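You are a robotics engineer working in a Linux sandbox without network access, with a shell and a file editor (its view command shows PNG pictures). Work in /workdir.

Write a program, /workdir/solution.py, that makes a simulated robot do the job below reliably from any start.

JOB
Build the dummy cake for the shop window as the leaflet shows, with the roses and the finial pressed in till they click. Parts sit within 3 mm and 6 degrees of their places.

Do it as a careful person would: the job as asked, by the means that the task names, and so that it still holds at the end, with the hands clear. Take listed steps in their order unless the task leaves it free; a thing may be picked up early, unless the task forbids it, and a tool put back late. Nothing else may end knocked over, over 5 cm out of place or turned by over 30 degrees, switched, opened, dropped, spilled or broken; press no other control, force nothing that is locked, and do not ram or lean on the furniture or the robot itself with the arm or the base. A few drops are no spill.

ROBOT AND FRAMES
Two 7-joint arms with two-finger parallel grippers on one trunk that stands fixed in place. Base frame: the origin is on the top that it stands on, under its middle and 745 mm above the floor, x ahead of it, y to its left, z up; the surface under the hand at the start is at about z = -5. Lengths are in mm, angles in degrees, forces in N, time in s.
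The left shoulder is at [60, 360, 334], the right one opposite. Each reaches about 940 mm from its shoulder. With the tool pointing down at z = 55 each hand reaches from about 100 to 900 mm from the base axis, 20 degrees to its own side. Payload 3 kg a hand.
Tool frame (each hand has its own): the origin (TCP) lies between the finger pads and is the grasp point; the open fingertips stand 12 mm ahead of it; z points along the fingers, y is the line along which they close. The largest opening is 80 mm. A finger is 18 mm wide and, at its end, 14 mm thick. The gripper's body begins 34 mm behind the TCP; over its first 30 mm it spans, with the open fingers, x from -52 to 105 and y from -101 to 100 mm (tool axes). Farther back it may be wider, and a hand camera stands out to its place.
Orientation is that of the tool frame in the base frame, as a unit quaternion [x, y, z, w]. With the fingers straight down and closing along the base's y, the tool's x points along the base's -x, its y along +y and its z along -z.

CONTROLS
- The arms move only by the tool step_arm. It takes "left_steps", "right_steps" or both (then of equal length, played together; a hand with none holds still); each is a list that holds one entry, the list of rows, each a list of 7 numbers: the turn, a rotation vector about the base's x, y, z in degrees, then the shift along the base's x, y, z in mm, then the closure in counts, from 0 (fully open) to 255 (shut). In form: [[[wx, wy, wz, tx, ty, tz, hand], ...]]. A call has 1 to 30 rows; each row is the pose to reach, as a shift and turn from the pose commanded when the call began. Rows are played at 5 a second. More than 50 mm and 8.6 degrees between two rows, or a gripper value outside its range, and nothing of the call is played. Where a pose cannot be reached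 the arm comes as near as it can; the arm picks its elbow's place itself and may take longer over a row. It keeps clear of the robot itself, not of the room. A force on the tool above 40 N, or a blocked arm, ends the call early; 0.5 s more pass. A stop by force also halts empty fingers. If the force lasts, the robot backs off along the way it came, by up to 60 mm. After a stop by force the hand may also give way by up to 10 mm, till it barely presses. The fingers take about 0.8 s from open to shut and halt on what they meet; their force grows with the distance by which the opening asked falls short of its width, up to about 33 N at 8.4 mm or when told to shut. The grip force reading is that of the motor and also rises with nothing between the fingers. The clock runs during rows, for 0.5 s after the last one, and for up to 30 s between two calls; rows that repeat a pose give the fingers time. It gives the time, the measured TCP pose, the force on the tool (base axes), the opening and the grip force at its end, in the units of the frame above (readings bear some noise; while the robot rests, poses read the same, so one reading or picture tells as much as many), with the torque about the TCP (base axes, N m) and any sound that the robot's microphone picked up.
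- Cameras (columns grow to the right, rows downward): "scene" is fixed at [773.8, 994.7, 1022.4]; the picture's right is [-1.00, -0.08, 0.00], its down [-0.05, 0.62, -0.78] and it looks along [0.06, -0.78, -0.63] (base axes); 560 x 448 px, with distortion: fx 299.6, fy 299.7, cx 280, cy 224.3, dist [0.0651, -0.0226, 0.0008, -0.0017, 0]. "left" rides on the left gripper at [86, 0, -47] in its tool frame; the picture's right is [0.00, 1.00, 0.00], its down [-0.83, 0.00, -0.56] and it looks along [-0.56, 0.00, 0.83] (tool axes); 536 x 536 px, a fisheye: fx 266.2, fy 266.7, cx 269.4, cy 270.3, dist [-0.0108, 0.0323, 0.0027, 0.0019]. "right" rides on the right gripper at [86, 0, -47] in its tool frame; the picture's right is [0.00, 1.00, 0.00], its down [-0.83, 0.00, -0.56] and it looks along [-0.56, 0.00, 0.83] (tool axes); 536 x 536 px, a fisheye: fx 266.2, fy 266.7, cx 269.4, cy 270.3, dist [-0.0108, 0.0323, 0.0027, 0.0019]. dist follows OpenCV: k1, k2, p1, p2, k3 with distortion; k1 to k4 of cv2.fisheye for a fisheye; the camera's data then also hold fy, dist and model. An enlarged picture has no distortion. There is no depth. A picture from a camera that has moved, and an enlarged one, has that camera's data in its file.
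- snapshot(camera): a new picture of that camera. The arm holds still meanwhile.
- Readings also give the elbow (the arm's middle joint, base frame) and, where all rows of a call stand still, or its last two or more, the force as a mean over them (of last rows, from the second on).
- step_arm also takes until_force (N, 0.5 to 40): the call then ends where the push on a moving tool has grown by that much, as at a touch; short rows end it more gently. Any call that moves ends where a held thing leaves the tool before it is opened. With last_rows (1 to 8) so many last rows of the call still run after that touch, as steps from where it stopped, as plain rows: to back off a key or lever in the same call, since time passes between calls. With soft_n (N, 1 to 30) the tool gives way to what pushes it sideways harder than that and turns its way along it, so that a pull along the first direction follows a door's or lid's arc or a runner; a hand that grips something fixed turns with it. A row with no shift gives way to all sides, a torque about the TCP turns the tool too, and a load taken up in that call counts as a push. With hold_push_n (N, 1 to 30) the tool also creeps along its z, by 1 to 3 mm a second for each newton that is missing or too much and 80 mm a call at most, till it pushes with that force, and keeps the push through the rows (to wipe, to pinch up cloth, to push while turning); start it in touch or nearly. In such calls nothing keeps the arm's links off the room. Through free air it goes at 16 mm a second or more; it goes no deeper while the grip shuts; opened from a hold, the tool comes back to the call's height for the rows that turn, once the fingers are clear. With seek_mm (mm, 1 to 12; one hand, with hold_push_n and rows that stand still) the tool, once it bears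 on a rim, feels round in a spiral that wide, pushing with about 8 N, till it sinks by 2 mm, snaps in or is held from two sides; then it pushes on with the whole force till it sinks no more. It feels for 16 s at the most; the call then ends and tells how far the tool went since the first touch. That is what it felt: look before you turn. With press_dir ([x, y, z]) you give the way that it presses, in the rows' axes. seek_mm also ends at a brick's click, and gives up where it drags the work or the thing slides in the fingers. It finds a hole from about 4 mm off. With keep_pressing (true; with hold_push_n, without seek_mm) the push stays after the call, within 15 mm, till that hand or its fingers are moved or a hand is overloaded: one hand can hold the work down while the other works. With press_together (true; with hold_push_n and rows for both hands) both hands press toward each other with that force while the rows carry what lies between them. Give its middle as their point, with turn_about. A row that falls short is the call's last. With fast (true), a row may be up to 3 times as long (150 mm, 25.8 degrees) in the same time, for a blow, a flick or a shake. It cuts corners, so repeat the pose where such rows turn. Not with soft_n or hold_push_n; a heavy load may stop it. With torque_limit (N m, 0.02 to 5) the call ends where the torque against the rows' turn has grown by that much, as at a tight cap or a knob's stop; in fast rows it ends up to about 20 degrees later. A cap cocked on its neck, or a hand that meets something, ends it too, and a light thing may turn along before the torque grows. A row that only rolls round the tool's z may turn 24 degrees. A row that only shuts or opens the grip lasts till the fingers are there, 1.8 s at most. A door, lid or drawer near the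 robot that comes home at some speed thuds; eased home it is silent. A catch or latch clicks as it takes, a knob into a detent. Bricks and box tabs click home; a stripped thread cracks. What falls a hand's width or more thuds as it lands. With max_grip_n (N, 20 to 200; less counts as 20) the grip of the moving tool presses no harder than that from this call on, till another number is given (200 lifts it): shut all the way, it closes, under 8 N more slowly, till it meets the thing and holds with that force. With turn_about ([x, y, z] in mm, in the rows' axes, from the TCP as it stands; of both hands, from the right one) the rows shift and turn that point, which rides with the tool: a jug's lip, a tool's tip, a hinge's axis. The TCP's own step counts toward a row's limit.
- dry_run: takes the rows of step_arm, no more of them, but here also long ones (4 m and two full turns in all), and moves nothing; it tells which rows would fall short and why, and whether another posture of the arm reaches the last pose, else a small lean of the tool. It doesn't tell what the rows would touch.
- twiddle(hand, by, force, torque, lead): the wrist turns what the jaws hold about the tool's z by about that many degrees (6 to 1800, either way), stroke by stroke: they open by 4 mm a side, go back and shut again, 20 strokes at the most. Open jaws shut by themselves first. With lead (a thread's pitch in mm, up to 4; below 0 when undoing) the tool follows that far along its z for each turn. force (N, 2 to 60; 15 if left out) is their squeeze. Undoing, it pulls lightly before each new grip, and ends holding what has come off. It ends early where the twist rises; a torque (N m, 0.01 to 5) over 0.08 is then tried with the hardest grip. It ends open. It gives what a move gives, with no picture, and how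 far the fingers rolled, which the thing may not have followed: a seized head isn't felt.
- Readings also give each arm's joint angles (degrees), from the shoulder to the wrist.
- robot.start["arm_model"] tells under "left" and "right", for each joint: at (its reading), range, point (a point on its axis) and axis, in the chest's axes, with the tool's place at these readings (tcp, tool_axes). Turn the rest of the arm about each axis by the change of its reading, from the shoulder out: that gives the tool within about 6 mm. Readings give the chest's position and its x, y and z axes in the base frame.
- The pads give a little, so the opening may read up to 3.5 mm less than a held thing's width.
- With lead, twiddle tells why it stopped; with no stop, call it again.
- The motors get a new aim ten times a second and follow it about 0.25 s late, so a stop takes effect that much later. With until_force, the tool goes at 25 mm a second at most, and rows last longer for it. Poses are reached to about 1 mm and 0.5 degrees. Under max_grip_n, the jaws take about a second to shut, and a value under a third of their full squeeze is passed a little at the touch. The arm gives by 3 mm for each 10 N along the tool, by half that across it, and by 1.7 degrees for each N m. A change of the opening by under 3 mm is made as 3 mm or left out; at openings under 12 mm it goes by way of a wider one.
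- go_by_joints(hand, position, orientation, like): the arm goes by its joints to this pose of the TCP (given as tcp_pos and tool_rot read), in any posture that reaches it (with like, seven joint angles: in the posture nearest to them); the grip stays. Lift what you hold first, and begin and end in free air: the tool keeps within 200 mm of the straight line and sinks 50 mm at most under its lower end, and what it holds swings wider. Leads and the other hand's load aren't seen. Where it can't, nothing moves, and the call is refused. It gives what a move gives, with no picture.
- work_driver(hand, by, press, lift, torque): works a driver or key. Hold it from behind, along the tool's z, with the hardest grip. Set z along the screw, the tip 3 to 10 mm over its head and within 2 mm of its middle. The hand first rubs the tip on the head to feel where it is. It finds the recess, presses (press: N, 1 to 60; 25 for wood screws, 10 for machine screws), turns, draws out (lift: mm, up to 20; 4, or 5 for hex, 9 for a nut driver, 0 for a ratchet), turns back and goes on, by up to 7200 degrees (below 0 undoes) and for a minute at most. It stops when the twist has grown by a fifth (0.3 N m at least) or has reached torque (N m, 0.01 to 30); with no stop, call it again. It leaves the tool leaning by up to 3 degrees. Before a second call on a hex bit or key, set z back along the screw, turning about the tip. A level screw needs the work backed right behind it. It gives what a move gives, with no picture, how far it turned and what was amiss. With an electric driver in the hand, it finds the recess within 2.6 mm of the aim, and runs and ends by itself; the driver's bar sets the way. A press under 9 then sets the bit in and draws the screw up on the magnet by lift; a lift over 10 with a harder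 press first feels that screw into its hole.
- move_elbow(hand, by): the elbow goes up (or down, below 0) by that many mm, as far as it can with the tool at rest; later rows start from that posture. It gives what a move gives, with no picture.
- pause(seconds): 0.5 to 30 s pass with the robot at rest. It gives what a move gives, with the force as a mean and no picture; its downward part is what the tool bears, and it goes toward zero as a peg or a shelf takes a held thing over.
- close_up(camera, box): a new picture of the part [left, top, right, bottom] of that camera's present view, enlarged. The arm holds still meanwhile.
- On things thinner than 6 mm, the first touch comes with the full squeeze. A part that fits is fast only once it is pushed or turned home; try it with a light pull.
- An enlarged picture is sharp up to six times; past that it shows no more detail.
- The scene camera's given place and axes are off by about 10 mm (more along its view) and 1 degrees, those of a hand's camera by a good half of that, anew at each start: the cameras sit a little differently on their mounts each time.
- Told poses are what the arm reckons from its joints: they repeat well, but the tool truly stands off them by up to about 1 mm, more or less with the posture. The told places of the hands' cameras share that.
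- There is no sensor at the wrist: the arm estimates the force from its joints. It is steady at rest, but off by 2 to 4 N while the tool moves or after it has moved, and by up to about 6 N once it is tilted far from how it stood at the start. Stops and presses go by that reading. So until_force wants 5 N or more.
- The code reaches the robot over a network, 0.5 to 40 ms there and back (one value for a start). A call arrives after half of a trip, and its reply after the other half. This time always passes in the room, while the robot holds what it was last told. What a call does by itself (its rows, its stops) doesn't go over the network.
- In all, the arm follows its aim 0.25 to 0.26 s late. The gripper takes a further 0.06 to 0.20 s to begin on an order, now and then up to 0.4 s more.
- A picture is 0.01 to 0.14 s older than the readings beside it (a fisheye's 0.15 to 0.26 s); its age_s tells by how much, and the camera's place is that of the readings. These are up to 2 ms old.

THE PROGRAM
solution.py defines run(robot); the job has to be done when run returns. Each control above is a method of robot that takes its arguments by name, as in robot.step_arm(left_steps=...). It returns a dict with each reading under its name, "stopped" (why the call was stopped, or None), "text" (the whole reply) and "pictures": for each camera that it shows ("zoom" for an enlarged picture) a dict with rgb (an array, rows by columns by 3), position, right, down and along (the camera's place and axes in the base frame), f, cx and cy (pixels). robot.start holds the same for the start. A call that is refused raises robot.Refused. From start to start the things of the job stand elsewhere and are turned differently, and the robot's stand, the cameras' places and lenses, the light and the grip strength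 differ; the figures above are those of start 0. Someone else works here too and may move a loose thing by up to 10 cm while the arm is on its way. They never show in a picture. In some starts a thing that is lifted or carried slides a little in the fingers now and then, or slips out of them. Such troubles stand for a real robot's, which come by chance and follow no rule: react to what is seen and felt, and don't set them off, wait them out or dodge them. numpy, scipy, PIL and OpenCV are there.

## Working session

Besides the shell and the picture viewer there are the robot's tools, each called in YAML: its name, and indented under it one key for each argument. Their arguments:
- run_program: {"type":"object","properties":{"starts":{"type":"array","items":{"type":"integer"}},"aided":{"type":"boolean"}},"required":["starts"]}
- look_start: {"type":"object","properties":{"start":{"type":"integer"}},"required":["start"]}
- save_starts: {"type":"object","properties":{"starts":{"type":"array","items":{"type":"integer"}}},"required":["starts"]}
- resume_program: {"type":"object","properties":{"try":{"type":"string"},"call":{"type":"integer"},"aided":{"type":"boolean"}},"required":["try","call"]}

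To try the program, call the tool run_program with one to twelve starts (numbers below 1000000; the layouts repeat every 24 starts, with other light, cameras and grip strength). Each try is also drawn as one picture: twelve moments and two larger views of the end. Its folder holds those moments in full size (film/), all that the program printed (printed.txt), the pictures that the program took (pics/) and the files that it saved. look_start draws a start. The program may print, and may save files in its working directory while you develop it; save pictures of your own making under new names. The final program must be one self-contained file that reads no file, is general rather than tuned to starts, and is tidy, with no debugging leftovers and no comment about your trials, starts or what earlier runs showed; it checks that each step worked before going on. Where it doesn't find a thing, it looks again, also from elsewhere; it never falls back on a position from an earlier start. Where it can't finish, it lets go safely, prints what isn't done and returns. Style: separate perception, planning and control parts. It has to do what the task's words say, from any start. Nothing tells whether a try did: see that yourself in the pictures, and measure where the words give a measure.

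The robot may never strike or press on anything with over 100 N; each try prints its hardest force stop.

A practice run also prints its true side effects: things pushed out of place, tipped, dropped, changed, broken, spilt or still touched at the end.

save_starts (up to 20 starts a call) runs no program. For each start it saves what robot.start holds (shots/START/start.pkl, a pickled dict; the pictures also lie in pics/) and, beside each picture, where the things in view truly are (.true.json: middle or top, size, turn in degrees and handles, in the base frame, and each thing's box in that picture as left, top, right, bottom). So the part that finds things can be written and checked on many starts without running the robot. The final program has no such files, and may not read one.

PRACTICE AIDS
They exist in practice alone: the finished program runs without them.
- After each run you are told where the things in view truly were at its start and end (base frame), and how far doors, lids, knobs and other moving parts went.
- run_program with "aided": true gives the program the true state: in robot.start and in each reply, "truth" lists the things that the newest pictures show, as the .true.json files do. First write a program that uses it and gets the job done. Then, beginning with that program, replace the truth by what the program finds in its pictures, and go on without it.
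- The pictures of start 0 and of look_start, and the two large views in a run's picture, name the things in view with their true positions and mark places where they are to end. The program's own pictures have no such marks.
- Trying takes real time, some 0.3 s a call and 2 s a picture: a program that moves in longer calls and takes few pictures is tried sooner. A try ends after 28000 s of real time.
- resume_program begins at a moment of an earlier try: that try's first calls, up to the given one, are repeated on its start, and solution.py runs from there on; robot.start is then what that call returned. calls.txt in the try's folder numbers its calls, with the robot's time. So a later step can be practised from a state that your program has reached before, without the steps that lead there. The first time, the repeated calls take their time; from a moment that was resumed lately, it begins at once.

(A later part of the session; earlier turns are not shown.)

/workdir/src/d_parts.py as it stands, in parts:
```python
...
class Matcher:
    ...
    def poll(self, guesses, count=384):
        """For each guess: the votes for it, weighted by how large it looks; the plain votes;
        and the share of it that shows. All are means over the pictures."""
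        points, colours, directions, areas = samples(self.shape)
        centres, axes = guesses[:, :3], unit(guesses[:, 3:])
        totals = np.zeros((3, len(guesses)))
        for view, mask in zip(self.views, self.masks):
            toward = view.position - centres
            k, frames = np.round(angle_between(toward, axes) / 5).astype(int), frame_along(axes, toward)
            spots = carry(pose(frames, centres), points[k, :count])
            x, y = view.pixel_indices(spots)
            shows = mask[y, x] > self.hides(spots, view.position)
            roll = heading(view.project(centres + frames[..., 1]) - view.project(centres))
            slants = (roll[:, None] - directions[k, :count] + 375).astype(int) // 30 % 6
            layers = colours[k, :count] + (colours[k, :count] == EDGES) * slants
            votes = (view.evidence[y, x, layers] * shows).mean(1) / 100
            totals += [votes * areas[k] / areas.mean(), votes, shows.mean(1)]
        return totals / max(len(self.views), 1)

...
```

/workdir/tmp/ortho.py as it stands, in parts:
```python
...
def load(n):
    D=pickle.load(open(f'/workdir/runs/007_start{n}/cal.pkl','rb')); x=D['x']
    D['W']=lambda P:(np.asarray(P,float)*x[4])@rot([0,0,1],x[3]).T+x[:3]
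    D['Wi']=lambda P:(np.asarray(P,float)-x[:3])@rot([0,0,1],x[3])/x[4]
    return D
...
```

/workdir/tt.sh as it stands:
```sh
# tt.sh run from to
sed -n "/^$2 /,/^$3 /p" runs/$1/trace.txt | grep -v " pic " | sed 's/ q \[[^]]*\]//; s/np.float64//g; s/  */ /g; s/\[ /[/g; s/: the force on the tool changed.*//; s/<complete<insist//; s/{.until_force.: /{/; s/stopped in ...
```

run_program:
  starts: [24,25,31,37,38,39,40,41,42,43]

```text
start 24: the program ran to its end; ended at 1445 s after 791 calls; force stops 0; side effects: none; picture: runs/019_start24/film.png
truly, at the start (base frame, mm): middle cake tier middle [554.0, -198.0, 48.0], turned 113.0 degrees; top cake tier middle [718.0, -365.0, 42.0], turned -43.0 degrees; cake pillar middle [737.0, 259.0, 29.0], turned 84.0 degrees; cake pillar middle [490.0, 253.0, 45.0], turned 93.0 degrees; cake pillar middle [379.0, 445.0, 5.0], turned 72.0 degrees; cake pillar middle [725.0, 158.0, 17.0], turned -77.0 degrees; cake pillar middle [502.0, 468.0, 5.0], turned 109.0 degrees; cake pillar middle [749.0, 386.0, 5.0], turned 20.0 degrees; pink sugar rose middle [704.0, 249.0, 20.0], turned -44.0 degrees; pink sugar rose middle [774.0, 401.0, 4.0], turned 108.0 degrees; pink sugar rose middle [652.0, 262.0, 28.0], turned 3.0 degrees; pink sugar rose middle [445.0, 236.0, 20.0], turned -163.0 degrees; pink sugar rose middle [704.0, 362.0, 18.0], turned -162.0 degrees; pink sugar rose middle [569.0, 494.0, 6.0], turned -120.0 degrees; yellow sugar rose middle [706.0, 313.0, 20.0], turned -43.0 degrees; yellow sugar rose middle [369.0, 307.0, 6.0], turned 5.0 degrees
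truly, at the end (base frame, mm): middle cake tier middle [581.0, 33.0, 172.0], turned -147.0 degrees; top cake tier middle [581.0, 33.0, 268.0], turned -147.0 degrees; cake pillar middle [526.0, 31.0, 105.0], turned 13.0 degrees; cake pillar middle [606.0, 84.0, 105.0], turned 127.0 degrees; cake pillar middle [547.0, 31.0, 206.0], turned -169.0 degrees; cake pillar middle [596.0, 63.0, 206.0], turned 34.0 degrees; cake pillar middle [611.0, -12.0, 105.0], turned -146.0 degrees; cake pillar middle [599.0, 5.0, 206.0], turned 38.0 degrees; pink sugar rose middle [586.0, -55.0, 88.0], turned -1.0 degrees; pink sugar rose middle [500.0, 75.0, 88.0], turned -117.0 degrees; pink sugar rose middle [656.0, 84.0, 88.0], turned -157.0 degrees; pink sugar rose middle [505.0, -15.0, 88.0], turned -34.0 degrees; pink sugar rose middle [576.0, 125.0, 88.0], turned 78.0 degrees; pink sugar rose middle [661.0, -6.0, 88.0], turned -173.0 degrees; yellow sugar rose middle [635.0, 36.0, 189.0], turned 35.0 degrees; yellow sugar rose middle [551.0, 79.0, 189.0], turned 106.0 degrees
Trying again: the middle tier slipped out of the fingers.
Trying again: the middle tier does not go in.
Trying again: the pillar slipped out of the fingers.
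The cake is built.

start 25: the program ran to its end; ended at 1441 s after 734 calls; force stops 0; side effects: none; picture: runs/019_start25/film.png
truly, at the start (base frame, mm): middle cake tier middle [506.0, -303.0, 46.0], turned 109.0 degrees; top cake tier middle [679.0, -424.0, 41.0], turned -104.0 degrees; cake pillar middle [684.0, 89.0, 11.0], turned -88.0 degrees; cake pillar middle [671.0, 276.0, 29.0], turned 77.0 degrees; cake pillar middle [687.0, 39.0, 29.0], turned -87.0 degrees; cake pillar middle [640.0, 134.0, 19.0], turned -148.0 degrees; cake pillar middle [431.0, 274.0, 44.0], turned 92.0 degrees; cake pillar middle [329.0, 186.0, 6.0], turned 153.0 degrees; pink sugar rose middle [399.0, 132.0, 20.0], turned -44.0 degrees; pink sugar rose middle [630.0, 354.0, 7.0], turned -102.0 degrees; pink sugar rose middle [669.0, 137.0, 10.0], turned -19.0 degrees; pink sugar rose middle [551.0, 344.0, 7.0], turned -153.0 degrees; pink sugar rose middle [667.0, -172.0, 20.0], turned 157.0 degrees; pink sugar rose middle [638.0, 184.0, 20.0], turned -51.0 degrees; yellow sugar rose middle [352.0, 309.0, 12.0], turned 176.0 degrees; yellow sugar rose middle [382.0, 248.0, 20.0], turned -86.0 degrees
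truly, at the end (base frame, mm): middle cake tier middle [518.0, -79.0, 164.0], turned -29.0 degrees; top cake tier middle [519.0, -78.0, 254.0], turned -29.0 degrees; cake pillar middle [487.0, -80.0, 196.0], turned -31.0 degrees; cake pillar middle [466.0, -80.0, 101.0], turned 69.0 degrees; cake pillar middle [545.0, -122.0, 101.0], turned -136.0 degrees; cake pillar middle [534.0, -106.0, 196.0], turned -85.0 degrees; cake pillar middle [542.0, -33.0, 101.0], turned 23.0 degrees; cake pillar middle [533.0, -51.0, 196.0], turned 4.0 degrees; pink sugar rose middle [521.0, -164.0, 85.0], turned 5.0 degrees; pink sugar rose middle [590.0, -33.0, 85.0], turned 34.0 degrees; pink sugar rose middle [593.0, -118.0, 85.0], turned 9.0 degrees; pink sugar rose middle [515.0, 7.0, 85.0], turned 70.0 degrees; pink sugar rose middle [445.0, -124.0, 85.0], turned -139.0 degrees; pink sugar rose middle [442.0, -38.0, 85.0], turned 101.0 degrees; yellow sugar rose middle [493.0, -124.0, 180.0], turned 33.0 degrees; yellow sugar rose middle [569.0, -78.0, 180.0], turned 36.0 degrees
The cake is built.

start 31: the program ran to its end; ended at 1718 s after 836 calls; force stops 0; side effects: none; picture: runs/019_start31/film.png
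truly, at the start (base frame, mm): middle cake tier middle [560.0, -328.0, 43.0], turned 110.0 degrees; top cake tier middle [677.0, -499.0, 37.0], turned 124.0 degrees; cake pillar middle [397.0, 257.0, 0.0], turned -174.0 degrees; cake pillar middle [591.0, 327.0, 25.0], turned 91.0 degrees; cake pillar middle [458.0, 127.0, 25.0], turned -142.0 degrees; cake pillar middle [466.0, 328.0, 25.0], turned -164.0 degrees; cake pillar middle [476.0, 171.0, 13.0], turned 5.0 degrees; cake pillar middle [453.0, 212.0, 8.0], turned -26.0 degrees; pink sugar rose middle [787.0, 163.0, 1.0], turned -65.0 degrees; pink sugar rose middle [719.0, 275.0, 15.0], turned -40.0 degrees; pink sugar rose middle [717.0, 130.0, 15.0], turned -152.0 degrees; pink sugar rose middle [723.0, 217.0, 15.0], turned -135.0 degrees; pink sugar rose middle [537.0, 341.0, 1.0], turned 71.0 degrees; pink sugar rose middle [596.0, 176.0, 23.0], turned 0.0 degrees; yellow sugar rose middle [473.0, 75.0, 15.0], turned -155.0 degrees; yellow sugar rose middle [740.0, 59.0, 15.0], turned -97.0 degrees
truly, at the end (base frame, mm): middle cake tier middle [598.0, -99.0, 167.0], turned -30.0 degrees; top cake tier middle [597.0, -99.0, 263.0], turned -150.0 degrees; cake pillar middle [565.0, -99.0, 201.0], turned 11.0 degrees; cake pillar middle [543.0, -98.0, 100.0], turned 56.0 degrees; cake pillar middle [626.0, -146.0, 100.0], turned 72.0 degrees; cake pillar middle [625.0, -50.0, 100.0], turned 180.0 degrees; cake pillar middle [615.0, -128.0, 201.0], turned 40.0 degrees; cake pillar middle [615.0, -70.0, 201.0], turned -80.0 degrees; pink sugar rose middle [597.0, -8.0, 83.0], turned -117.0 degrees; pink sugar rose middle [520.0, -143.0, 83.0], turned 120.0 degrees; pink sugar rose middle [676.0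, -142.0, 83.0], turned 64.0 degrees; pink sugar rose middle [598.0, -188.0, 83.0], turned 165.0 degrees; pink sugar rose middle [519.0, -53.0, 83.0], turned -52.0 degrees; pink sugar rose middle [676.0, -52.0, 83.0], turned 151.0 degrees; yellow sugar rose middle [571.0, -52.0, 184.0], turned 116.0 degrees; yellow sugar rose middle [653.0, -99.0, 184.0], turned 86.0 degrees
Trying again: it is not plain how the pink rose lies in the fingers.
The cake is built.

start 37: the program ran to its end; ended at 1599 s after 840 calls; force stops 0; side effects: none; picture: runs/019_start37/film.png
truly, at the start (base frame, mm): middle cake tier middle [428.0, -281.0, 50.0], turned 169.0 degrees; top cake tier middle [589.0, -392.0, 44.0], turned -7.0 degrees; cake pillar middle [657.0, 371.0, 32.0], turned -99.0 degrees; cake pillar middle [665.0, 239.0, 21.0], turned -17.0 degrees; cake pillar middle [463.0, 245.0, 47.0], turned 84.0 degrees; cake pillar middle [412.0, 131.0, 21.0], turned 30.0 degrees; cake pillar middle [716.0, 324.0, 32.0], turned 122.0 degrees; cake pillar middle [666.0, 71.0, 21.0], turned 50.0 degrees; pink sugar rose middle [557.0, 419.0, 9.0], turned -101.0 degrees; pink sugar rose middle [482.0, 429.0, 7.0], turned -96.0 degrees; pink sugar rose middle [615.0, 180.0, 31.0], turned -6.0 degrees; pink sugar rose middle [340.0, 173.0, 9.0], turned 73.0 degrees; pink sugar rose middle [398.0, 229.0, 9.0], turned -144.0 degrees; pink sugar rose middle [428.0, 335.0, 23.0], turned -18.0 degrees; yellow sugar rose middle [610.0, 131.0, 31.0], turned -6.0 degrees; yellow sugar rose middle [707.0, 213.0, 10.0], turned -94.0 degrees
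truly, at the end (base frame, mm): middle cake tier middle [512.0, -26.0, 170.0], turned 84.0 degrees; top cake tier middle [511.0, -24.0, 263.0], turned 84.0 degrees; cake pillar middle [459.0, -21.0, 105.0], turned 136.0 degrees; cake pillar middle [525.0, -55.0, 203.0], turned -93.0 degrees; cake pillar middle [535.0, -75.0, 105.0], turned 47.0 degrees; cake pillar middle [531.0, 1.0, 203.0], turned -73.0 degrees; cake pillar middle [544.0, 17.0, 105.0], turned -132.0 degrees; cake pillar middle [480.0, -22.0, 203.0], turned 33.0 degrees; pink sugar rose middle [433.0, -63.0, 89.0], turned -107.0 degrees; pink sugar rose middle [521.0, 61.0, 89.0], turned -9.0 degrees; pink sugar rose middle [592.0, 10.0, 89.0], turned 87.0 degrees; pink sugar rose middle [441.0, 25.0, 89.0], turned 84.0 degrees; pink sugar rose middle [583.0, -78.0, 89.0], turned -42.0 degrees; pink sugar rose middle [504.0, -114.0, 89.0], turned 4.0 degrees; yellow sugar rose middle [565.0, -31.0, 187.0], turned 132.0 degrees; yellow sugar rose middle [481.0, -69.0, 187.0], turned -10.0 degrees
Trying again: what was taken for a yellow rose may be something else.
Trying again: what was taken for a yellow rose may be something else.
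Trying again: the yellow rose has slid in the fingers.
Trying again: the finial does not go in.
The cake is built.

start 38: the program ran to its end; ended at 1327 s after 687 calls; force stops 0; side effects: none; picture: runs/019_start38/film.png
truly, at the start (base frame, mm): middle cake tier middle [505.0, -336.0, 50.0], turned 104.0 degrees; top cake tier middle [576.0, -503.0, 45.0], turned 173.0 degrees; cake pillar middle [465.0, 168.0, 33.0], turned -60.0 degrees; cake pillar middle [714.0, 85.0, 22.0], turned 160.0 degrees; cake pillar middle [508.0, 309.0, 33.0], turned 164.0 degrees; cake pillar middle [577.0, 302.0, 33.0], turned -100.0 degrees; cake pillar middle [791.0, 156.0, 8.0], turned -37.0 degrees; cake pillar middle [765.0, 121.0, 17.0], turned 94.0 degrees; pink sugar rose middle [476.0, 107.0, 24.0], turned 165.0 degrees; pink sugar rose middle [724.0, -7.0, 21.0], turned 126.0 degrees; pink sugar rose middle [735.0, 261.0, 23.0], turned -150.0 degrees; pink sugar rose middle [477.0, 244.0, 23.0], turned 72.0 degrees; pink sugar rose middle [723.0, -63.0, 23.0], turned -122.0 degrees; pink sugar rose middle [807.0, 217.0, 8.0], turned -20.0 degrees; yellow sugar rose middle [750.0, -333.0, 10.0], turned 118.0 degrees; yellow sugar rose middle [680.0, 141.0, 31.0], turned -6.0 degrees
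truly, at the end (base frame, mm): middle cake tier middle [569.0, -115.0, 172.0], turned 84.0 degrees; top cake tier middle [568.0, -115.0, 266.0], turned -157.0 degrees; cake pillar middle [590.0, -165.0, 107.0], turned -36.0 degrees; cake pillar middle [582.0, -145.0, 205.0], turned 35.0 degrees; cake pillar middle [515.0, -110.0, 107.0], turned 157.0 degrees; cake pillar middle [601.0, -73.0, 107.0], turned -43.0 degrees; cake pillar middle [537.0, -111.0, 205.0], turned -154.0 degrees; cake pillar middle [588.0, -88.0, 205.0], turned -14.0 degrees; pink sugar rose middle [639.0, -169.0, 90.0], turned 46.0 degrees; pink sugar rose middle [649.0, -81.0, 90.0], turned -35.0 degrees; pink sugar rose middle [558.0, -204.0, 90.0], turned 174.0 degrees; pink sugar rose middle [497.0, -64.0, 90.0], turned 65.0 degrees; pink sugar rose middle [487.0, -151.0, 90.0], turned -123.0 degrees; pink sugar rose middle [578.0, -28.0, 90.0], turned 98.0 degrees; yellow sugar rose middle [537.0, -158.0, 189.0], turned 54.0 degrees; yellow sugar rose middle [622.0, -121.0, 189.0], turned 163.0 degrees
The cake is built.

start 39: the program ran to its end; ended at 1547 s after 734 calls; force stops 0; side effects: none; picture: runs/019_start39/film.png
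truly, at the start (base frame, mm): middle cake tier middle [548.0, -297.0, 50.0], turned 111.0 degrees; top cake tier middle [769.0, -409.0, 42.0], turned 162.0 degrees; cake pillar middle [405.0, 118.0, 7.0], turned 71.0 degrees; cake pillar middle [654.0, 365.0, 7.0], turned -95.0 degrees; cake pillar middle [551.0, 370.0, 7.0], turned -90.0 degrees; cake pillar middle [488.0, 358.0, 32.0], turned 65.0 degrees; cake pillar middle [715.0, 407.0, 7.0], turned 62.0 degrees; cake pillar middle [408.0, 234.0, 7.0], turned 161.0 degrees; pink sugar rose middle [733.0, 114.0, 27.0], turned -38.0 degrees; pink sugar rose middle [710.0, 299.0, 22.0], turned -164.0 degrees; pink sugar rose middle [785.0, 145.0, 14.0], turned 108.0 degrees; pink sugar rose middle [457.0, 279.0, 22.0], turned -168.0 degrees; pink sugar rose middle [728.0, 260.0, 22.0], turned -171.0 degrees; pink sugar rose middle [578.0, 210.0, 30.0], turned 1.0 degrees; yellow sugar rose middle [765.0, 104.0, 8.0], turned 87.0 degrees; yellow sugar rose middle [512.0, 456.0, 9.0], turned -120.0 degrees
truly, at the end (base frame, mm): middle cake tier middle [584.0, -66.0, 175.0], turned -149.0 degrees; top cake tier middle [584.0, -67.0, 271.0], turned -29.0 degrees; cake pillar middle [551.0, -66.0, 209.0], turned 94.0 degrees; cake pillar middle [601.0, -95.0, 209.0], turned -165.0 degrees; cake pillar middle [600.0, -37.0, 209.0], turned 88.0 degrees; cake pillar middle [529.0, -66.0, 108.0], turned 72.0 degrees; cake pillar middle [612.0, -113.0, 108.0], turned -141.0 degrees; cake pillar middle [610.0, -16.0, 108.0], turned 165.0 degrees; pink sugar rose middle [663.0, -109.0, 91.0], turned -145.0 degrees; pink sugar rose middle [506.0, -112.0, 91.0], turned -54.0 degrees; pink sugar rose middle [504.0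, -21.0, 91.0], turned 3.0 degrees; pink sugar rose middle [585.0, -155.0, 91.0], turned 134.0 degrees; pink sugar rose middle [581.0, 26.0, 91.0], turned 63.0 degrees; pink sugar rose middle [661.0, -18.0, 91.0], turned 94.0 degrees; yellow sugar rose middle [555.0, -19.0, 192.0], turned 105.0 degrees; yellow sugar rose middle [638.0, -64.0, 192.0], turned -93.0 degrees
The cake is built.

start 40: the program ran to its end; ended at 1472 s after 777 calls; force stops 0; side effects: none; picture: runs/019_start40/film.png
truly, at the start (base frame, mm): middle cake tier middle [501.0, -252.0, 51.0], turned 107.0 degrees; top cake tier middle [630.0, -349.0, 46.0], turned 72.0 degrees; cake pillar middle [480.0, 141.0, 49.0], turned 87.0 degrees; cake pillar middle [693.0, 2.0, 23.0], turned -13.0 degrees; cake pillar middle [720.0, 152.0, 33.0], turned 2.0 degrees; cake pillar middle [486.0, 290.0, 49.0], turned 87.0 degrees; cake pillar middle [383.0, 238.0, 9.0], turned -177.0 degrees; cake pillar middle [415.0, 305.0, 15.0], turned -138.0 degrees; pink sugar rose middle [680.0, 130.0, 24.0], turned -13.0 degrees; pink sugar rose middle [685.0, 345.0, 24.0], turned 180.0 degrees; pink sugar rose middle [458.0, 392.0, 11.0], turned -165.0 degrees; pink sugar rose middle [587.0, 398.0, 11.0], turned 171.0 degrees; pink sugar rose middle [689.0, -103.0, 24.0], turned -111.0 degrees; pink sugar rose middle [697.0, 252.0, 24.0], turned -177.0 degrees; yellow sugar rose middle [539.0, 390.0, 11.0], turned 175.0 degrees; yellow sugar rose middle [441.0, 168.0, 24.0], turned -177.0 degrees
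truly, at the end (base frame, mm): middle cake tier middle [550.0, -30.0, 172.0], turned 88.0 degrees; top cake tier middle [551.0, -29.0, 265.0], turned 87.0 degrees; cake pillar middle [574.0, -77.0, 107.0], turned 27.0 degrees; cake pillar middle [568.0, -2.0, 205.0], turned 26.0 degrees; cake pillar middle [578.0, 15.0, 107.0], turned -8.0 degrees; cake pillar middle [496.0, -27.0, 107.0], turned 108.0 degrees; cake pillar middle [566.0, -58.0, 205.0], turned -13.0 degrees; cake pillar middle [518.0, -28.0, 205.0], turned 46.0 degrees; pink sugar rose middle [623.0, -77.0, 90.0], turned 57.0 degrees; pink sugar rose middle [471.0, -70.0, 90.0], turned 69.0 degrees; pink sugar rose middle [545.0, -117.0, 90.0], turned 48.0 degrees; pink sugar rose middle [627.0, 11.0, 90.0], turned 56.0 degrees; pink sugar rose middle [475.0, 18.0, 90.0], turned 86.0 degrees; pink sugar rose middle [553.0, 58.0, 90.0], turned 107.0 degrees; yellow sugar rose middle [522.0, -74.0, 189.0], turned 160.0 degrees; yellow sugar rose middle [526.0, 17.0, 189.0], turned 106.0 degrees
Trying again: the fingers missed a top tier.
The cake is built.

start 41: the program ran to its end; ended at 1707 s after 800 calls; force stops 0; side effects: none; picture: runs/019_start41/film.png
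truly, at the start (base frame, mm): middle cake tier middle [545.0, -387.0, 48.0], turned 107.0 degrees; top cake tier middle [729.0, -473.0, 43.0], turned 89.0 degrees; cake pillar middle [785.0, -103.0, 7.0], turned -103.0 degrees; cake pillar middle [471.0, 239.0, 20.0], turned -172.0 degrees; cake pillar middle [583.0, 343.0, 12.0], turned -122.0 degrees; cake pillar middle [518.0, 335.0, 31.0], turned 144.0 degrees; cake pillar middle [474.0, 81.0, 20.0], turned 11.0 degrees; cake pillar middle [762.0, 122.0, 31.0], turned 138.0 degrees; pink sugar rose middle [448.0, 126.0, 13.0], turned -16.0 degrees; pink sugar rose middle [764.0, 170.0, 8.0], turned -65.0 degrees; pink sugar rose middle [739.0, 323.0, 11.0], turned 106.0 degrees; pink sugar rose middle [714.0, 128.0, 22.0], turned 24.0 degrees; pink sugar rose middle [797.0, -52.0, 8.0], turned -140.0 degrees; pink sugar rose middle [728.0, 76.0, 21.0], turned -92.0 degrees; yellow sugar rose middle [669.0, 83.0, 29.0], turned -1.0 degrees; yellow sugar rose middle [736.0, 221.0, 21.0], turned -85.0 degrees
truly, at the end (base frame, mm): middle cake tier middle [584.0, -82.0, 169.0], turned -151.0 degrees; top cake tier middle [583.0, -81.0, 262.0], turned -32.0 degrees; cake pillar middle [601.0, -54.0, 202.0], turned 165.0 degrees; cake pillar middle [552.0, -81.0, 202.0], turned 65.0 degrees; cake pillar middle [610.0, -129.0, 104.0], turned -150.0 degrees; cake pillar middle [531.0, -80.0, 104.0], turned 121.0 degrees; cake pillar middle [599.0, -110.0, 202.0], turned -43.0 degrees; cake pillar middle [612.0, -36.0, 104.0], turned -148.0 degrees; pink sugar rose middle [582.0, -169.0, 88.0], turned -68.0 degrees; pink sugar rose middle [659.0, -127.0, 88.0], turned 56.0 degrees; pink sugar rose middle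 [509.0, -36.0, 88.0], turned 56.0 degrees; pink sugar rose middle [507.0, -124.0, 88.0], turned 154.0 degrees; pink sugar rose middle [586.0, 6.0, 88.0], turned -134.0 degrees; pink sugar rose middle [661.0, -40.0, 88.0], turned 89.0 degrees; yellow sugar rose middle [637.0, -83.0, 186.0], turned 54.0 degrees; yellow sugar rose middle [557.0, -127.0, 186.0], turned -71.0 degrees
The cake is built.

start 42: the program ran to its end; ended at 1405 s after 729 calls; force stops 0; side effects: none; picture: runs/019_start42/film.png
truly, at the start (base frame, mm): middle cake tier middle [513.0, -313.0, 41.0], turned 108.0 degrees; top cake tier middle [690.0, -468.0, 36.0], turned -21.0 degrees; cake pillar middle [423.0, 142.0, 24.0], turned 133.0 degrees; cake pillar middle [732.0, 312.0, 24.0], turned 6.0 degrees; cake pillar middle [493.0, 173.0, 39.0], turned 88.0 degrees; cake pillar middle [437.0, 252.0, 24.0], turned -53.0 degrees; cake pillar middle [744.0, 149.0, 5.0], turned -88.0 degrees; cake pillar middle [673.0, 313.0, 24.0], turned 15.0 degrees; pink sugar rose middle [599.0, 330.0, 1.0], turned 75.0 degrees; pink sugar rose middle [500.0, 323.0, 2.0], turned -61.0 degrees; pink sugar rose middle [713.0, 169.0, 14.0], turned 5.0 degrees; pink sugar rose middle [690.0, 122.0, 14.0], turned 71.0 degrees; pink sugar rose middle [420.0, 59.0, 7.0], turned -144.0 degrees; pink sugar rose middle [572.0, 361.0, -1.0], turned -111.0 degrees; yellow sugar rose middle [708.0, 217.0, 14.0], turned -161.0 degrees; yellow sugar rose middle [707.0, 46.0, 14.0], turned -133.0 degrees
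truly, at the end (base frame, mm): middle cake tier middle [560.0, -93.0, 161.0], turned -32.0 degrees; top cake tier middle [560.0, -93.0, 253.0], turned -32.0 degrees; cake pillar middle [576.0, -66.0, 194.0], turned -156.0 degrees; cake pillar middle [588.0, -48.0, 96.0], turned 121.0 degrees; cake pillar middle [528.0, -93.0, 194.0], turned 74.0 degrees; cake pillar middle [584.0, -139.0, 96.0], turned 6.0 degrees; cake pillar middle [575.0, -122.0, 194.0], turned -107.0 degrees; cake pillar middle [506.0, -91.0, 96.0], turned 24.0 degrees; pink sugar rose middle [556.0, -179.0, 80.0], turned 95.0 degrees; pink sugar rose middle [562.0, -6.0, 80.0], turned 82.0 degrees; pink sugar rose middle [486.0, -46.0, 80.0], turned 95.0 degrees; pink sugar rose middle [482.0, -133.0, 80.0], turned 84.0 degrees; pink sugar rose middle [633.0, -138.0, 80.0], turned 145.0 degrees; pink sugar rose middle [636.0, -52.0, 80.0], turned -114.0 degrees; yellow sugar rose middle [535.0, -47.0, 177.0], turned 58.0 degrees; yellow sugar rose middle [612.0, -95.0, 177.0], turned 84.0 degrees
The cake is built.

start 43: the program ran to its end; ended at 1640 s after 825 calls; force stops 0; side effects: none; picture: runs/019_start43/film.png
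truly, at the start (base frame, mm): middle cake tier middle [536.0, -403.0, 50.0], turned 104.0 degrees; top cake tier middle [666.0, -511.0, 45.0], turned 69.0 degrees; cake pillar middle [452.0, 1.0, 7.0], turned -7.0 degrees; cake pillar middle [462.0, 51.0, 11.0], turned 100.0 degrees; cake pillar middle [752.0, 256.0, 11.0], turned -22.0 degrees; cake pillar middle [508.0, 300.0, 7.0], turned 180.0 degrees; cake pillar middle [745.0, -22.0, 21.0], turned -173.0 degrees; cake pillar middle [602.0, 296.0, 7.0], turned 73.0 degrees; pink sugar rose middle [761.0, -71.0, 23.0], turned -93.0 degrees; pink sugar rose middle [465.0, 104.0, 13.0], turned -120.0 degrees; pink sugar rose middle [679.0, 290.0, 8.0], turned -87.0 degrees; pink sugar rose middle [455.0, 183.0, 8.0], turned -138.0 degrees; pink sugar rose middle [617.0, 0.0, 30.0], turned -6.0 degrees; pink sugar rose middle [627.0, 103.0, 30.0], turned -6.0 degrees; yellow sugar rose middle [774.0, 15.0, 22.0], turned -169.0 degrees; yellow sugar rose middle [758.0, 105.0, 22.0], turned 145.0 degrees
truly, at the end (base frame, mm): middle cake tier middle [599.0, -174.0, 177.0], turned -36.0 degrees; top cake tier middle [599.0, -175.0, 274.0], turned 84.0 degrees; cake pillar middle [613.0, -206.0, 211.0], turned 65.0 degrees; cake pillar middle [565.0, -171.0, 211.0], turned 151.0 degrees; cake pillar middle [632.0, -128.0, 109.0], turned 165.0 degrees; cake pillar middle [544.0, -168.0, 109.0], turned 65.0 degrees; cake pillar middle [619.0, -147.0, 211.0], turned -15.0 degrees; cake pillar middle [622.0, -225.0, 109.0], turned -127.0 degrees; pink sugar rose middle [590.0, -265.0, 92.0], turned -102.0 degrees; pink sugar rose middle [674.0, -227.0, 92.0], turned -115.0 degrees; pink sugar rose middle [525.0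, -120.0, 92.0], turned -44.0 degrees; pink sugar rose middle [516.0, -211.0, 92.0], turned -46.0 degrees; pink sugar rose middle [609.0, -82.0, 92.0], turned -106.0 degrees; pink sugar rose middle [683.0, -136.0, 92.0], turned -31.0 degrees; yellow sugar rose middle [654.0, -180.0, 194.0], turned 46.0 degrees; yellow sugar rose middle [567.0, -219.0, 194.0], turned 170.0 degrees
The cake is built.
```

```bash
cd /workdir; ls runs/019_start24 runs/019_start24/film; ls runs/019_start24/pics | tail -8; ls runs/019_start24/pics | wc -l; tail -12 runs/019_start24/calls.txt | cut -c1-200; python3 -c "
from PIL import Image; import glob
for f in sorted(glob.glob('/workdir/runs/019_start24/film/*'))[-3:]: print(f, Image.open(f).size)"; cat tmp/tile.py
```

```text
runs/019_start24:
calls.txt
film
film.png
pics
printed.txt
solution.py

runs/019_start24/film:
00_0s.png
01_42s.png
02_112s.png
03_161s.png
04_234s.png
05_330s.png
06_514s.png
07_712s.png
08_933s.png
09_1094s.png
10_1280s.png
11_1445s.png
826_zoom.json
826_zoom.png
833_zoom.json
833_zoom.png
834_zoom.json
834_zoom.png
835_zoom.json
835_zoom.png
412
780 1425.2 s step_arm
781 1429.5 s step_arm
782 1430.2 s step_arm
783 1430.9 s step_arm
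784 1431.6 s step_arm
785 1432.3 s step_arm
786 1433.2 s step_arm
787 1434.5 s step_arm
788 1436.5 s step_arm
789 1439.8 s step_arm
790 1443.5 s step_arm
791 1444.8 s step_arm
/workdir/runs/019_start24/film/09_1094s.png (640, 400)
/workdir/runs/019_start24/film/10_1280s.png (640, 400)
/workdir/runs/019_start24/film/11_1445s.png (640, 400)
import sys,cv2,numpy as np
out=sys.argv[1]; n=int(sys.argv[2]); sz=int(sys.argv[3]); fs=sys.argv[4:]
ims=[]
for f in fs:
    a=cv2.imread(f); s=sz/max(a.shape[:2]); a=cv2.resize(a,None,fx=s,fy=s,interpolation=cv2.INTER_AREA if s<1 else cv2.INTER_CUBIC)
    b=np.zeros((sz,sz,3),np.uint8); b[:a.shape[0],:a.shape[1]]=a[:sz,:sz]
    cv2.putText(b,f.split('/')[-1][:-4],(3,14),0,0.5,(255,255,0),1); ims.append(b)
while len(ims)%n: ims.append(np.zeros((sz,sz,3),np.uint8))
cv2.imwrite(out,np.vstack([np.hstack(ims[i:i+n]) for i in range(0,len(ims),n)]))
```

```bash
cd /workdir && cat > tmp/ends.py <<'EOF'
import cv2,glob,sys,numpy as np
ims=[]
for d in sorted(glob.glob(f'/workdir/runs/{sys.argv[1]}_*')):
    a=cv2.imread(sorted(glob.glob(d+'/film/*'))[-1])
    c=cv2.resize(a[170:280,370:455],None,fx=3.6,fy=3.6,interpolation=cv2.INTER_CUBIC)
    cv2.putText(c,d[-2:],(3,18),0,0.7,(255,255,0),2); ims.append(c)
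while len(ims)%5: ims.append(0*ims[0])
cv2.imwrite('/workdir/tmp/a.png',np.vstack([np.hstack(ims[i:i+5]) for i in range(0,len(ims),5)]))
EOF
python3 tmp/ends.py 019
```

```text
(no output)
```

View /workdir/tmp/a.png

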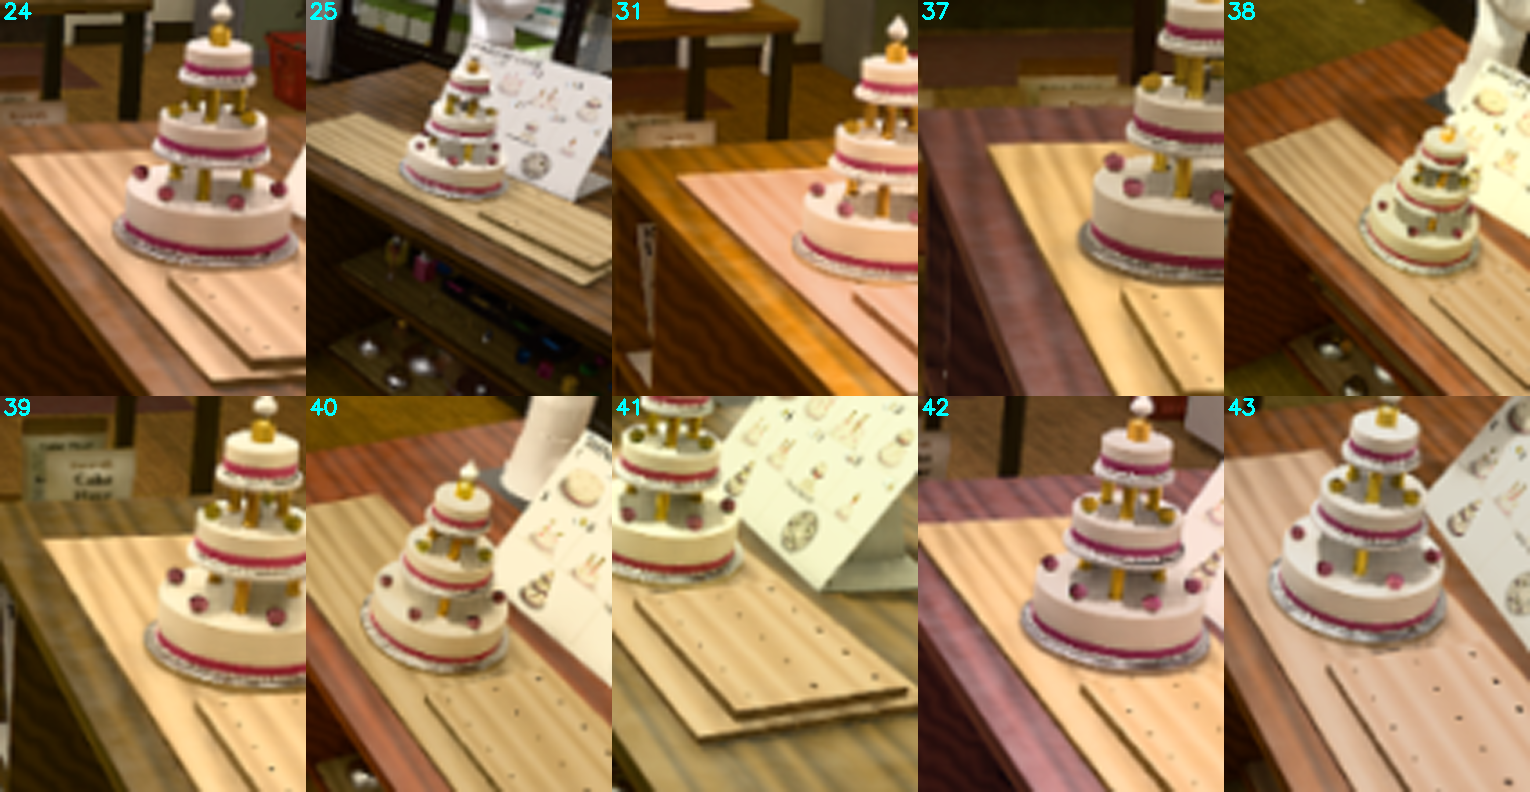

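```bash
cd /workdir && cat > tmp/end019.py <<'EOF'
import numpy as np, cv2, glob, json
E={24:[(581,33,172),(581,33,268),(526,31,105),(606,84,105),(547,31,206),(596,63,206),(611,-12,105),(599,5,206),(586,-55,88),(500,75,88),(656,84,88),(505,-15,88),(576,125,88),(661,-6,88),(635,36,189),(551,79,189)],
25:[(518,-79,164),(519,-78,254),(487,-80,196),(466,-80,101),(545,-122,101),(534,-106,196),(542,-33,101),(533,-51,196),(521,-164,85),(590,-33,85),(593,-118,85),(515,7,85),(445,-124,85),(442,-38,85),(493,-124,180),(569,-78,180)],
31:[(598,-99,167),(597,-99,263),(565,-99,201),(543,-98,100),(626,-146,100),(625,-50,100),(615,-128,201),(615,-70,201),(597,-8,83),(520,-143,83),(676,-142,83),(598,-188,83),(519,-53,83),(676,-52,83),(571,-52,184),(653,-99,184)],
37:[(512,-26,170),(511,-24,263),(459,-21,105),(525,-55,203),(535,-75,105),(531,1,203),(544,17,105),(480,-22,203),(433,-63,89),(521,61,89),(592,10,89),(441,25,89),(583,-78,89),(504,-114,89),(565,-31,187),(481,-69,187)],
38:[(569,-115,172),(568,-115,266),(590,-165,107),(582,-145,205),(515,-110,107),(601,-73,107),(537,-111,205),(588,-88,205),(639,-169,90),(649,-81,90),(558,-204,90),(497,-64,90),(487,-151,90),(578,-28,90),(537,-158,189),(622,-121,189)],
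39:[(584,-66,175),(584,-67,271),(551,-66,209),(601,-95,209),(600,-37,209),(529,-66,108),(612,-113,108),(610,-16,108),(663,-109,91),(506,-112,91),(504,-21,91),(585,-155,91),(581,26,91),(661,-18,91),(555,-19,192),(638,-64,192)],
40:[(550,-30,172),(551,-29,265),(574,-77,107),(568,-2,205),(578,15,107),(496,-27,107),(566,-58,205),(518,-28,205),(623,-77,90),(471,-70,90),(545,-117,90),(627,11,90),(475,18,90),(553,58,90),(522,-74,189),(526,17,189)],
41:[(584,-82,169),(583,-81,262),(601,-54,202),(552,-81,202),(610,-129,104),(531,-80,104),(599,-110,202),(612,-36,104),(582,-169,88),(659,-127,88),(509,-36,88),(507,-124,88),(586,6,88),(661,-40,88),(637,-83,186),(557,-127,186)],
42:[(560,-93,161),(560,-93,253),(576,-66,194),(588,-48,96),(528,-93,194),(584,-139,96),(575,-122,194),(506,-91,96),(556,-179,80),(562,-6,80),(486,-46,80),(482,-133,80),(633,-138,80),(636,-52,80),(535,-47,177),(612,-95,177)],
43:[(599,-174,177),(599,-175,274),(613,-206,211),(565,-171,211),(632,-128,109),(544,-168,109),(619,-147,211),(622,-225,109),(590,-265,92),(674,-227,92),(525,-120,92),(516,-211,92),(609,-82,92),(683,-136,92),(654,-180,194),(567,-219,194)]}
ims=[]
for s,P in E.items():
    P=np.array(P,float); c=P[8:14].mean(0); z=(P[:,0]-c[0])+1j*(P[:,1]-c[1]); sc=abs(z[8:14]).mean()/90
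    yaw=np.angle(-((z[8:14]/abs(z[8:14]))**6).mean())/6; z*=np.exp(-1j*yaw); h=(P[:,2]-c[2])
    R=lambda r,a:sc*r*np.exp(1j*np.radians(a)); errs=[]
    for i in range(16):
        pat,hz=(([0],84.3) if i==0 else ([0],179.6) if i==1 else (R(54.8,[180,60,-60]),17) if i<8 and h[i]<60 else (R(33.15,[180,60,-60]),118.1) if i<8 else (R(90,np.arange(30,360,60)),0) if i<14 else (R(54.15,[0,120,-120]),101.2))
        errs.append(np.hypot(abs(z[i]-np.array(pat)).min(),h[i]-sc*hz))
    print(s,'scale %.3f'%sc,'mid %.1f top %.1f pillars %.1f pink %.1f yellow %.1f'%(errs[0],errs[1],max(errs[2:8]),max(errs[8:14]),max(errs[14:])))
    best=None
    for f in sorted(glob.glob(f'/workdir/runs/019_start{s}/pics/*_zoom.json'))[-32:]:
        j=json.load(open(f)); a=cv2.imread(f[:-4]+'png')
        pts=np.array([[c[0]+w.real,c[1]+w.imag,P[14,2]+dz] for w in R(54.15,[0,120,-120])*np.exp(1j*yaw) for dz in(-5,15)])-j['position']
        q=pts@np.array([j['right'],j['down'],j['along']]).T; px=q[:,:2]/q[:,2:]*j['f']+[j['cx'],j['cy']]
        if (q[:,2]>0).all() and (px>0).all() and (px<a.shape[1::-1]).all() and q[:,2].max()<600 and np.ptp(px[:,0])>200: best=a
    if best is None: best=np.zeros((300,300,3),np.uint8)
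    b=cv2.resize(best,(300,300),interpolation=cv2.INTER_AREA); cv2.putText(b,str(s),(3,18),0,0.7,(255,255,0),2); ims.append(b)
for s,(x,y) in (37,(400,135)),(41,(340,130)):
    a=cv2.imread(sorted(glob.glob(f'/workdir/runs/019_start{s}/film/*'))[-1]); b=cv2.resize(a[y:y+100,x:x+100],(300,300),interpolation=cv2.INTER_CUBIC); cv2.putText(b,f'{s} end',(3,18),0,0.7,(255,255,0),2); ims.append(b)
cv2.imwrite('/workdir/tmp/a.png',np.vstack([np.hstack(ims[i:i+4]) for i in range(0,12,4)]))
EOF
python3 tmp/end019.py
```

```text
24 scale 1.002 mid 1.8 top 1.7 pillars 1.9 pink 0.5 yellow 1.8
25 scale 0.950 mid 1.3 top 2.2 pillars 1.6 pink 0.5 yellow 1.9
31 scale 1.002 mid 1.5 top 1.5 pillars 1.8 pink 0.5 yellow 2.0
37 scale 0.974 mid 1.3 top 3.0 pillars 1.7 pink 0.8 yellow 0.9
38 scale 0.982 mid 1.7 top 1.2 pillars 2.3 pink 0.4 yellow 1.7
39 scale 1.007 mid 1.6 top 2.5 pillars 1.9 pink 0.5 yellow 1.3
40 scale 0.976 mid 1.1 top 2.1 pillars 2.2 pink 0.2 yellow 1.5
41 scale 0.974 mid 1.2 top 1.5 pillars 1.1 pink 0.4 yellow 0.7
42 scale 0.964 mid 1.1 top 1.1 pillars 2.0 pink 0.5 yellow 1.2
43 scale 1.019 mid 1.2 top 1.9 pillars 2.2 pink 0.3 yellow 1.5
```

View /workdir/tmp/a.png

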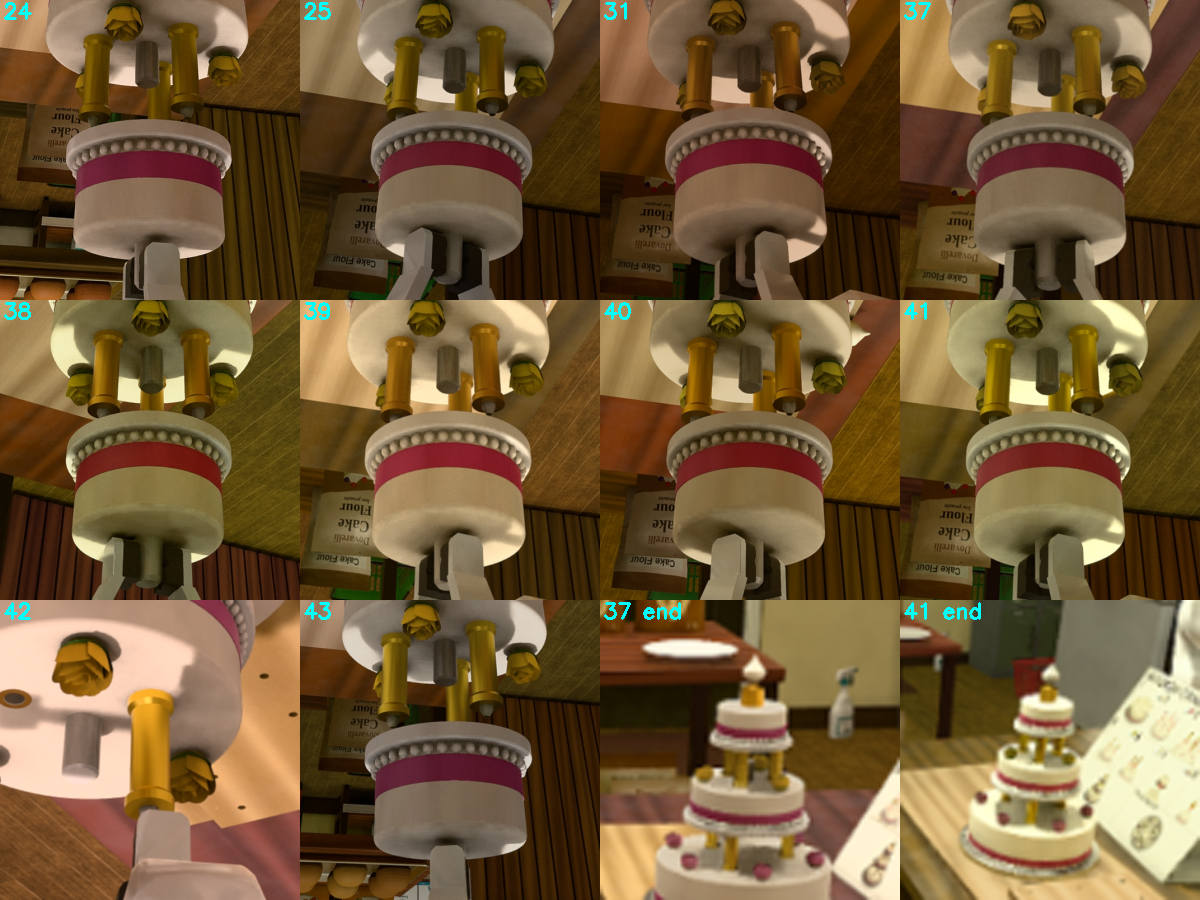

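```bash
cd /workdir; cat > tmp/own.py <<'EOF'
import re,glob,sys,numpy as np
np.set_printoptions(precision=1,suppress=True,linewidth=200)
V=lambda s:np.array(s.split(),float)
A={}
for f in sorted(glob.glob('/workdir/runs/018_*/trace.txt')):
    kind=None; up=False; rows=[]
    for l in open(f):
        m=re.match(r' *# take (\w+)',l)
        if m: kind=m[1]; up|=kind=='yellow'
        m=re.match(r' *# cross own \[(.*?)\] moved \[(.*?)\] off \[(.*?)\]',l)
        if m: last=V(m[1]),V(m[2]),V(m[3])
        if '# short by' in l and 'MISS' not in l:
            A.setdefault(kind+'U'*up,[]).append(np.r_[last[0][:2],last[1][:2],(last[0]+last[1])[:2]])
            if kind=='finial': print(f.split('/')[3],*last,l.strip())
for k,v in A.items(): v=np.array(v); print(k,len(v),'mean',v.mean(0),'rms',np.sqrt((v**2).mean(0)),'max',abs(v).max(0))
EOF
python3 tmp/own.py; tail -32 runs/018_start33/trace.txt | sed 's/<complete<insist//; s/ q \[[^]]*\]//' | cut -c1-150
```

```text
018_start26 [ 0.5 -0.2 -0.6] [ 0.3 -0.4 -1.6] [ 1.4 -0.4 27.3] # short by [ 0.57 -0.44  0.73] tilt 58.0
018_start27 [-0.7 -0.1 -0.2] [-0.1 -0.6  0.1] [-0.4  1.5 24. ] # short by [ 0.15 -0.53  0.85] tilt 41.0
018_start28 [-0.8 -0.2 -0.4] [ 0.1 -0.5  0.2] [-0.3 -0.2 24.1] # short by [ 0.31 -0.49  1.74] tilt 41.0
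018_start29 [-1.1 -0.2 -0.1] [ 0.1 -0.   0.2] [ 0.1  0.  23.4] # short by [ 0.27 -0.23  0.81] tilt 47.0
018_start30 [-1.   0.2  0. ] [-0.1 -0.3 -0. ] [-0.7  0.2 29.3] # short by [ 0.52 -0.44  1.46] tilt 43.0
018_start32 [-0.1  0.  -0.1] [ 0.  -0.1  0.1] [ 0.2  1.3 29.7] # short by [0.31 0.32 1.76] tilt 41.0
018_start33 [-2.8 -0.4 -0.4] [-0.  -0.2  0. ] [ 0.1  0.5 24.9] # short by [0.37 0.14 1.98] tilt 42.0
018_start34 [0.2 0.1 0.2] [ 0.1  1.4 -0.3] [ 0.2 -0.7 29. ] # short by [ 0.45 -0.35  1.41] tilt 41.0
018_start35 [-1.1 -0.3  0.5] [ 0.  -1.6 -0.6] [-0.6 -0.  29.1] # short by [-0.32  0.12  1.74] tilt 42.0
018_start36 [-1.1 -0.1 -0.3] [-0.2 -1.3  0.1] [-1.1 -1.9 28.5] # short by [-0.34  0.05  1.13] tilt 42.0
pink 58 mean [-0.1 -0.   0.4  0.3  0.3  0.3] rms [0.3 0.3 0.9 1.1 1.  1.1] max [0.8 0.7 2.9 5.2 3.2 5.3]
pillar 27 mean [-0.2  0.  -0.   0.1 -0.3  0.1] rms [0.4 0.3 0.4 0.4 0.5 0.6] max [1.1 0.7 0.9 1.1 0.9 1.1]
middle 9 mean [ 0.   0.  -0.1  0.1 -0.1  0.1] rms [0.  0.  0.4 0.2 0.4 0.2] max [0.  0.  0.7 0.4 0.7 0.4]
yellowU 30 mean [-0.1  0.1  0.   0.3 -0.1  0.4] rms [0.4 0.6 1.2 1.  1.3 1.2] max [1.4 1.5 3.5 4.  3.2 4.1]
pillarU 33 mean [-0.1  0.2 -0.2  0.3 -0.3  0.5] rms [0.7 0.7 0.7 0.6 1.  1. ] max [1.9 2.1 2.6 1.6 2.9 2.2]
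topU 10 mean [ 0.   0.  -0.4  0.  -0.4  0. ] rms [0.  0.  1.  0.4 1.  0.4] max [0.  0.  2.7 0.8 2.7 0.8]
finialU 10 mean [-0.8 -0.1  0.  -0.4 -0.8 -0.5] rms [1.2 0.2 0.1 0.8 1.2 1. ] max [2.8 0.4 0.3 1.6 2.8 1.8]
pinkU 2 mean [ 0.1  0.  -0.3  0.2 -0.2  0.2] rms [0.1 0.1 1.2 0.4 1.1 0.5] max [0.2 0.1 1.5 0.6 1.3 0.7]
middleU 1 mean [ 0.   0.   0.1 -0.   0.1 -0. ] rms [0.  0.  0.1 0.  0.1 0. ] max [0.  0.  0.1 0.  0.1 0. ]
824 r pic close_view<see_held<take<fetch
   # held 0.92 moved [-0.39 -0.01  0.34] 1.5 w 26.4
825 1777.8 r sweep<go<put  [502.6, -67.5, 339.1] F [-0.2, -1.1, -0.9] w 26.4 
826 1778.7 r line<dive<put  [502.7, -67.5, 324.7] F [-1.2, -0.7, -0.4] w 26.4 
827 1782.7 l sweep<go<watch<put  [431.5, 260.8, 518.0] F [-0.2, 0.3, -1.5] w 80.0 
828 r pic close_view<see_held<locate_held<line_up<put<comple
   # held 0.87 moved [-0.17  0.19 -0.2 ] 0.3 w 26.4
829 r pic close_view<locate_held<line_up<put
830 l pic close_view<locate_held<line_up<put
   # cross own [-2.6  -0.35 -0.47] moved [ 0.07 -0.15  0.06] off [-2.5  -0.36 29.3 ] [-0.  0.]
831 1784.9 r line<line_up<put  [505.2, -66.7, 320.0] F [-1.2, -1.8, -0.5] w 26.4 
832 r pic close_view<see_held<locate_held<line_up<put<comple
   # held 0.86 moved [0.42 0.   0.42] 0.1 w 26.4
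833 r pic close_view<locate_held<line_up<put
834 l pic close_view<locate_held<line_up<put
   # cross own [-2.81 -0.38 -0.41] moved [-0.03 -0.16  0.04] off [ 0.11  0.5  24.85] [-0.  0.]
835 1786.8 r line<line_up<put  [505.1, -66.7, 320.1] F [-1.4, -1.7, -0.6] w 26.4 
836 1787.5 r line<put  [505.0, -67.9, 318.1] F [-1.2, -1.5, -0.6] w 26.4 
   # aimed [-0.13 -0.16]
837 1791.5 r feel<put {'until_force': 6} [505.5, -67.6, 297.1] F [-0.8, -0.2, 0.7] w 26.4 ["stopped in row 17 (right hand): the force on the tool chan
   # short by [0.37 0.14 1.98] tilt 42.0 
838 1792.2 r press<put  [505.7, -67.6, 296.9] F [-1.6, -0.8, 4.2] w 26.4 
839 1792.9 r press<put  [505.3, -67.7, 296.8] F [-0.6, -1.0, 6.8] w 26.4 
840 1793.6 r press<put  [505.5, -67.8, 296.7] F [-1.1, -0.9, 12.0] w 26.4 
841 1794.3 r press<put  [505.8, -68.0, 296.7] F [-1.3, -0.8, 15.8] w 26.4 
842 1795.1 r press<put  [505.4, -67.9, 295.8] F [-2.2, 0.0, 16.7] w 26.4 ['heard: snap']
843 1796.0 r line<press<put  [505.2, -67.9, 296.1] F [-1.3, -0.8, 1.3] w 26.4 
844 1797.1 r fingers<put  [505.2, -67.9, 296.0] F [-1.1, -1.0, 0.2] w 51.4 
845 1799.0 r line<back_out<put  [504.6, -68.0, 339.9] F [-0.6, -1.0, -2.6] w 51.4 
846 1802.5 l sweep<go<park<withdraw<_withdraw  [419.6, 530.7, 379.7] F [0.9, -1.1, 0.0] w 80.0 
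847 1806.5 r sweep<go<park<withdraw<_withdraw  [419.3, -530.5, 379.4] F [0.1, -0.2, -0.9] w 51.4 
848 1807.8 r fingers<open_wide<withdraw<_withdraw  [419.4, -529.7, 379.5] F [-0.5, 0.4, -0.8] w 80.0 
```

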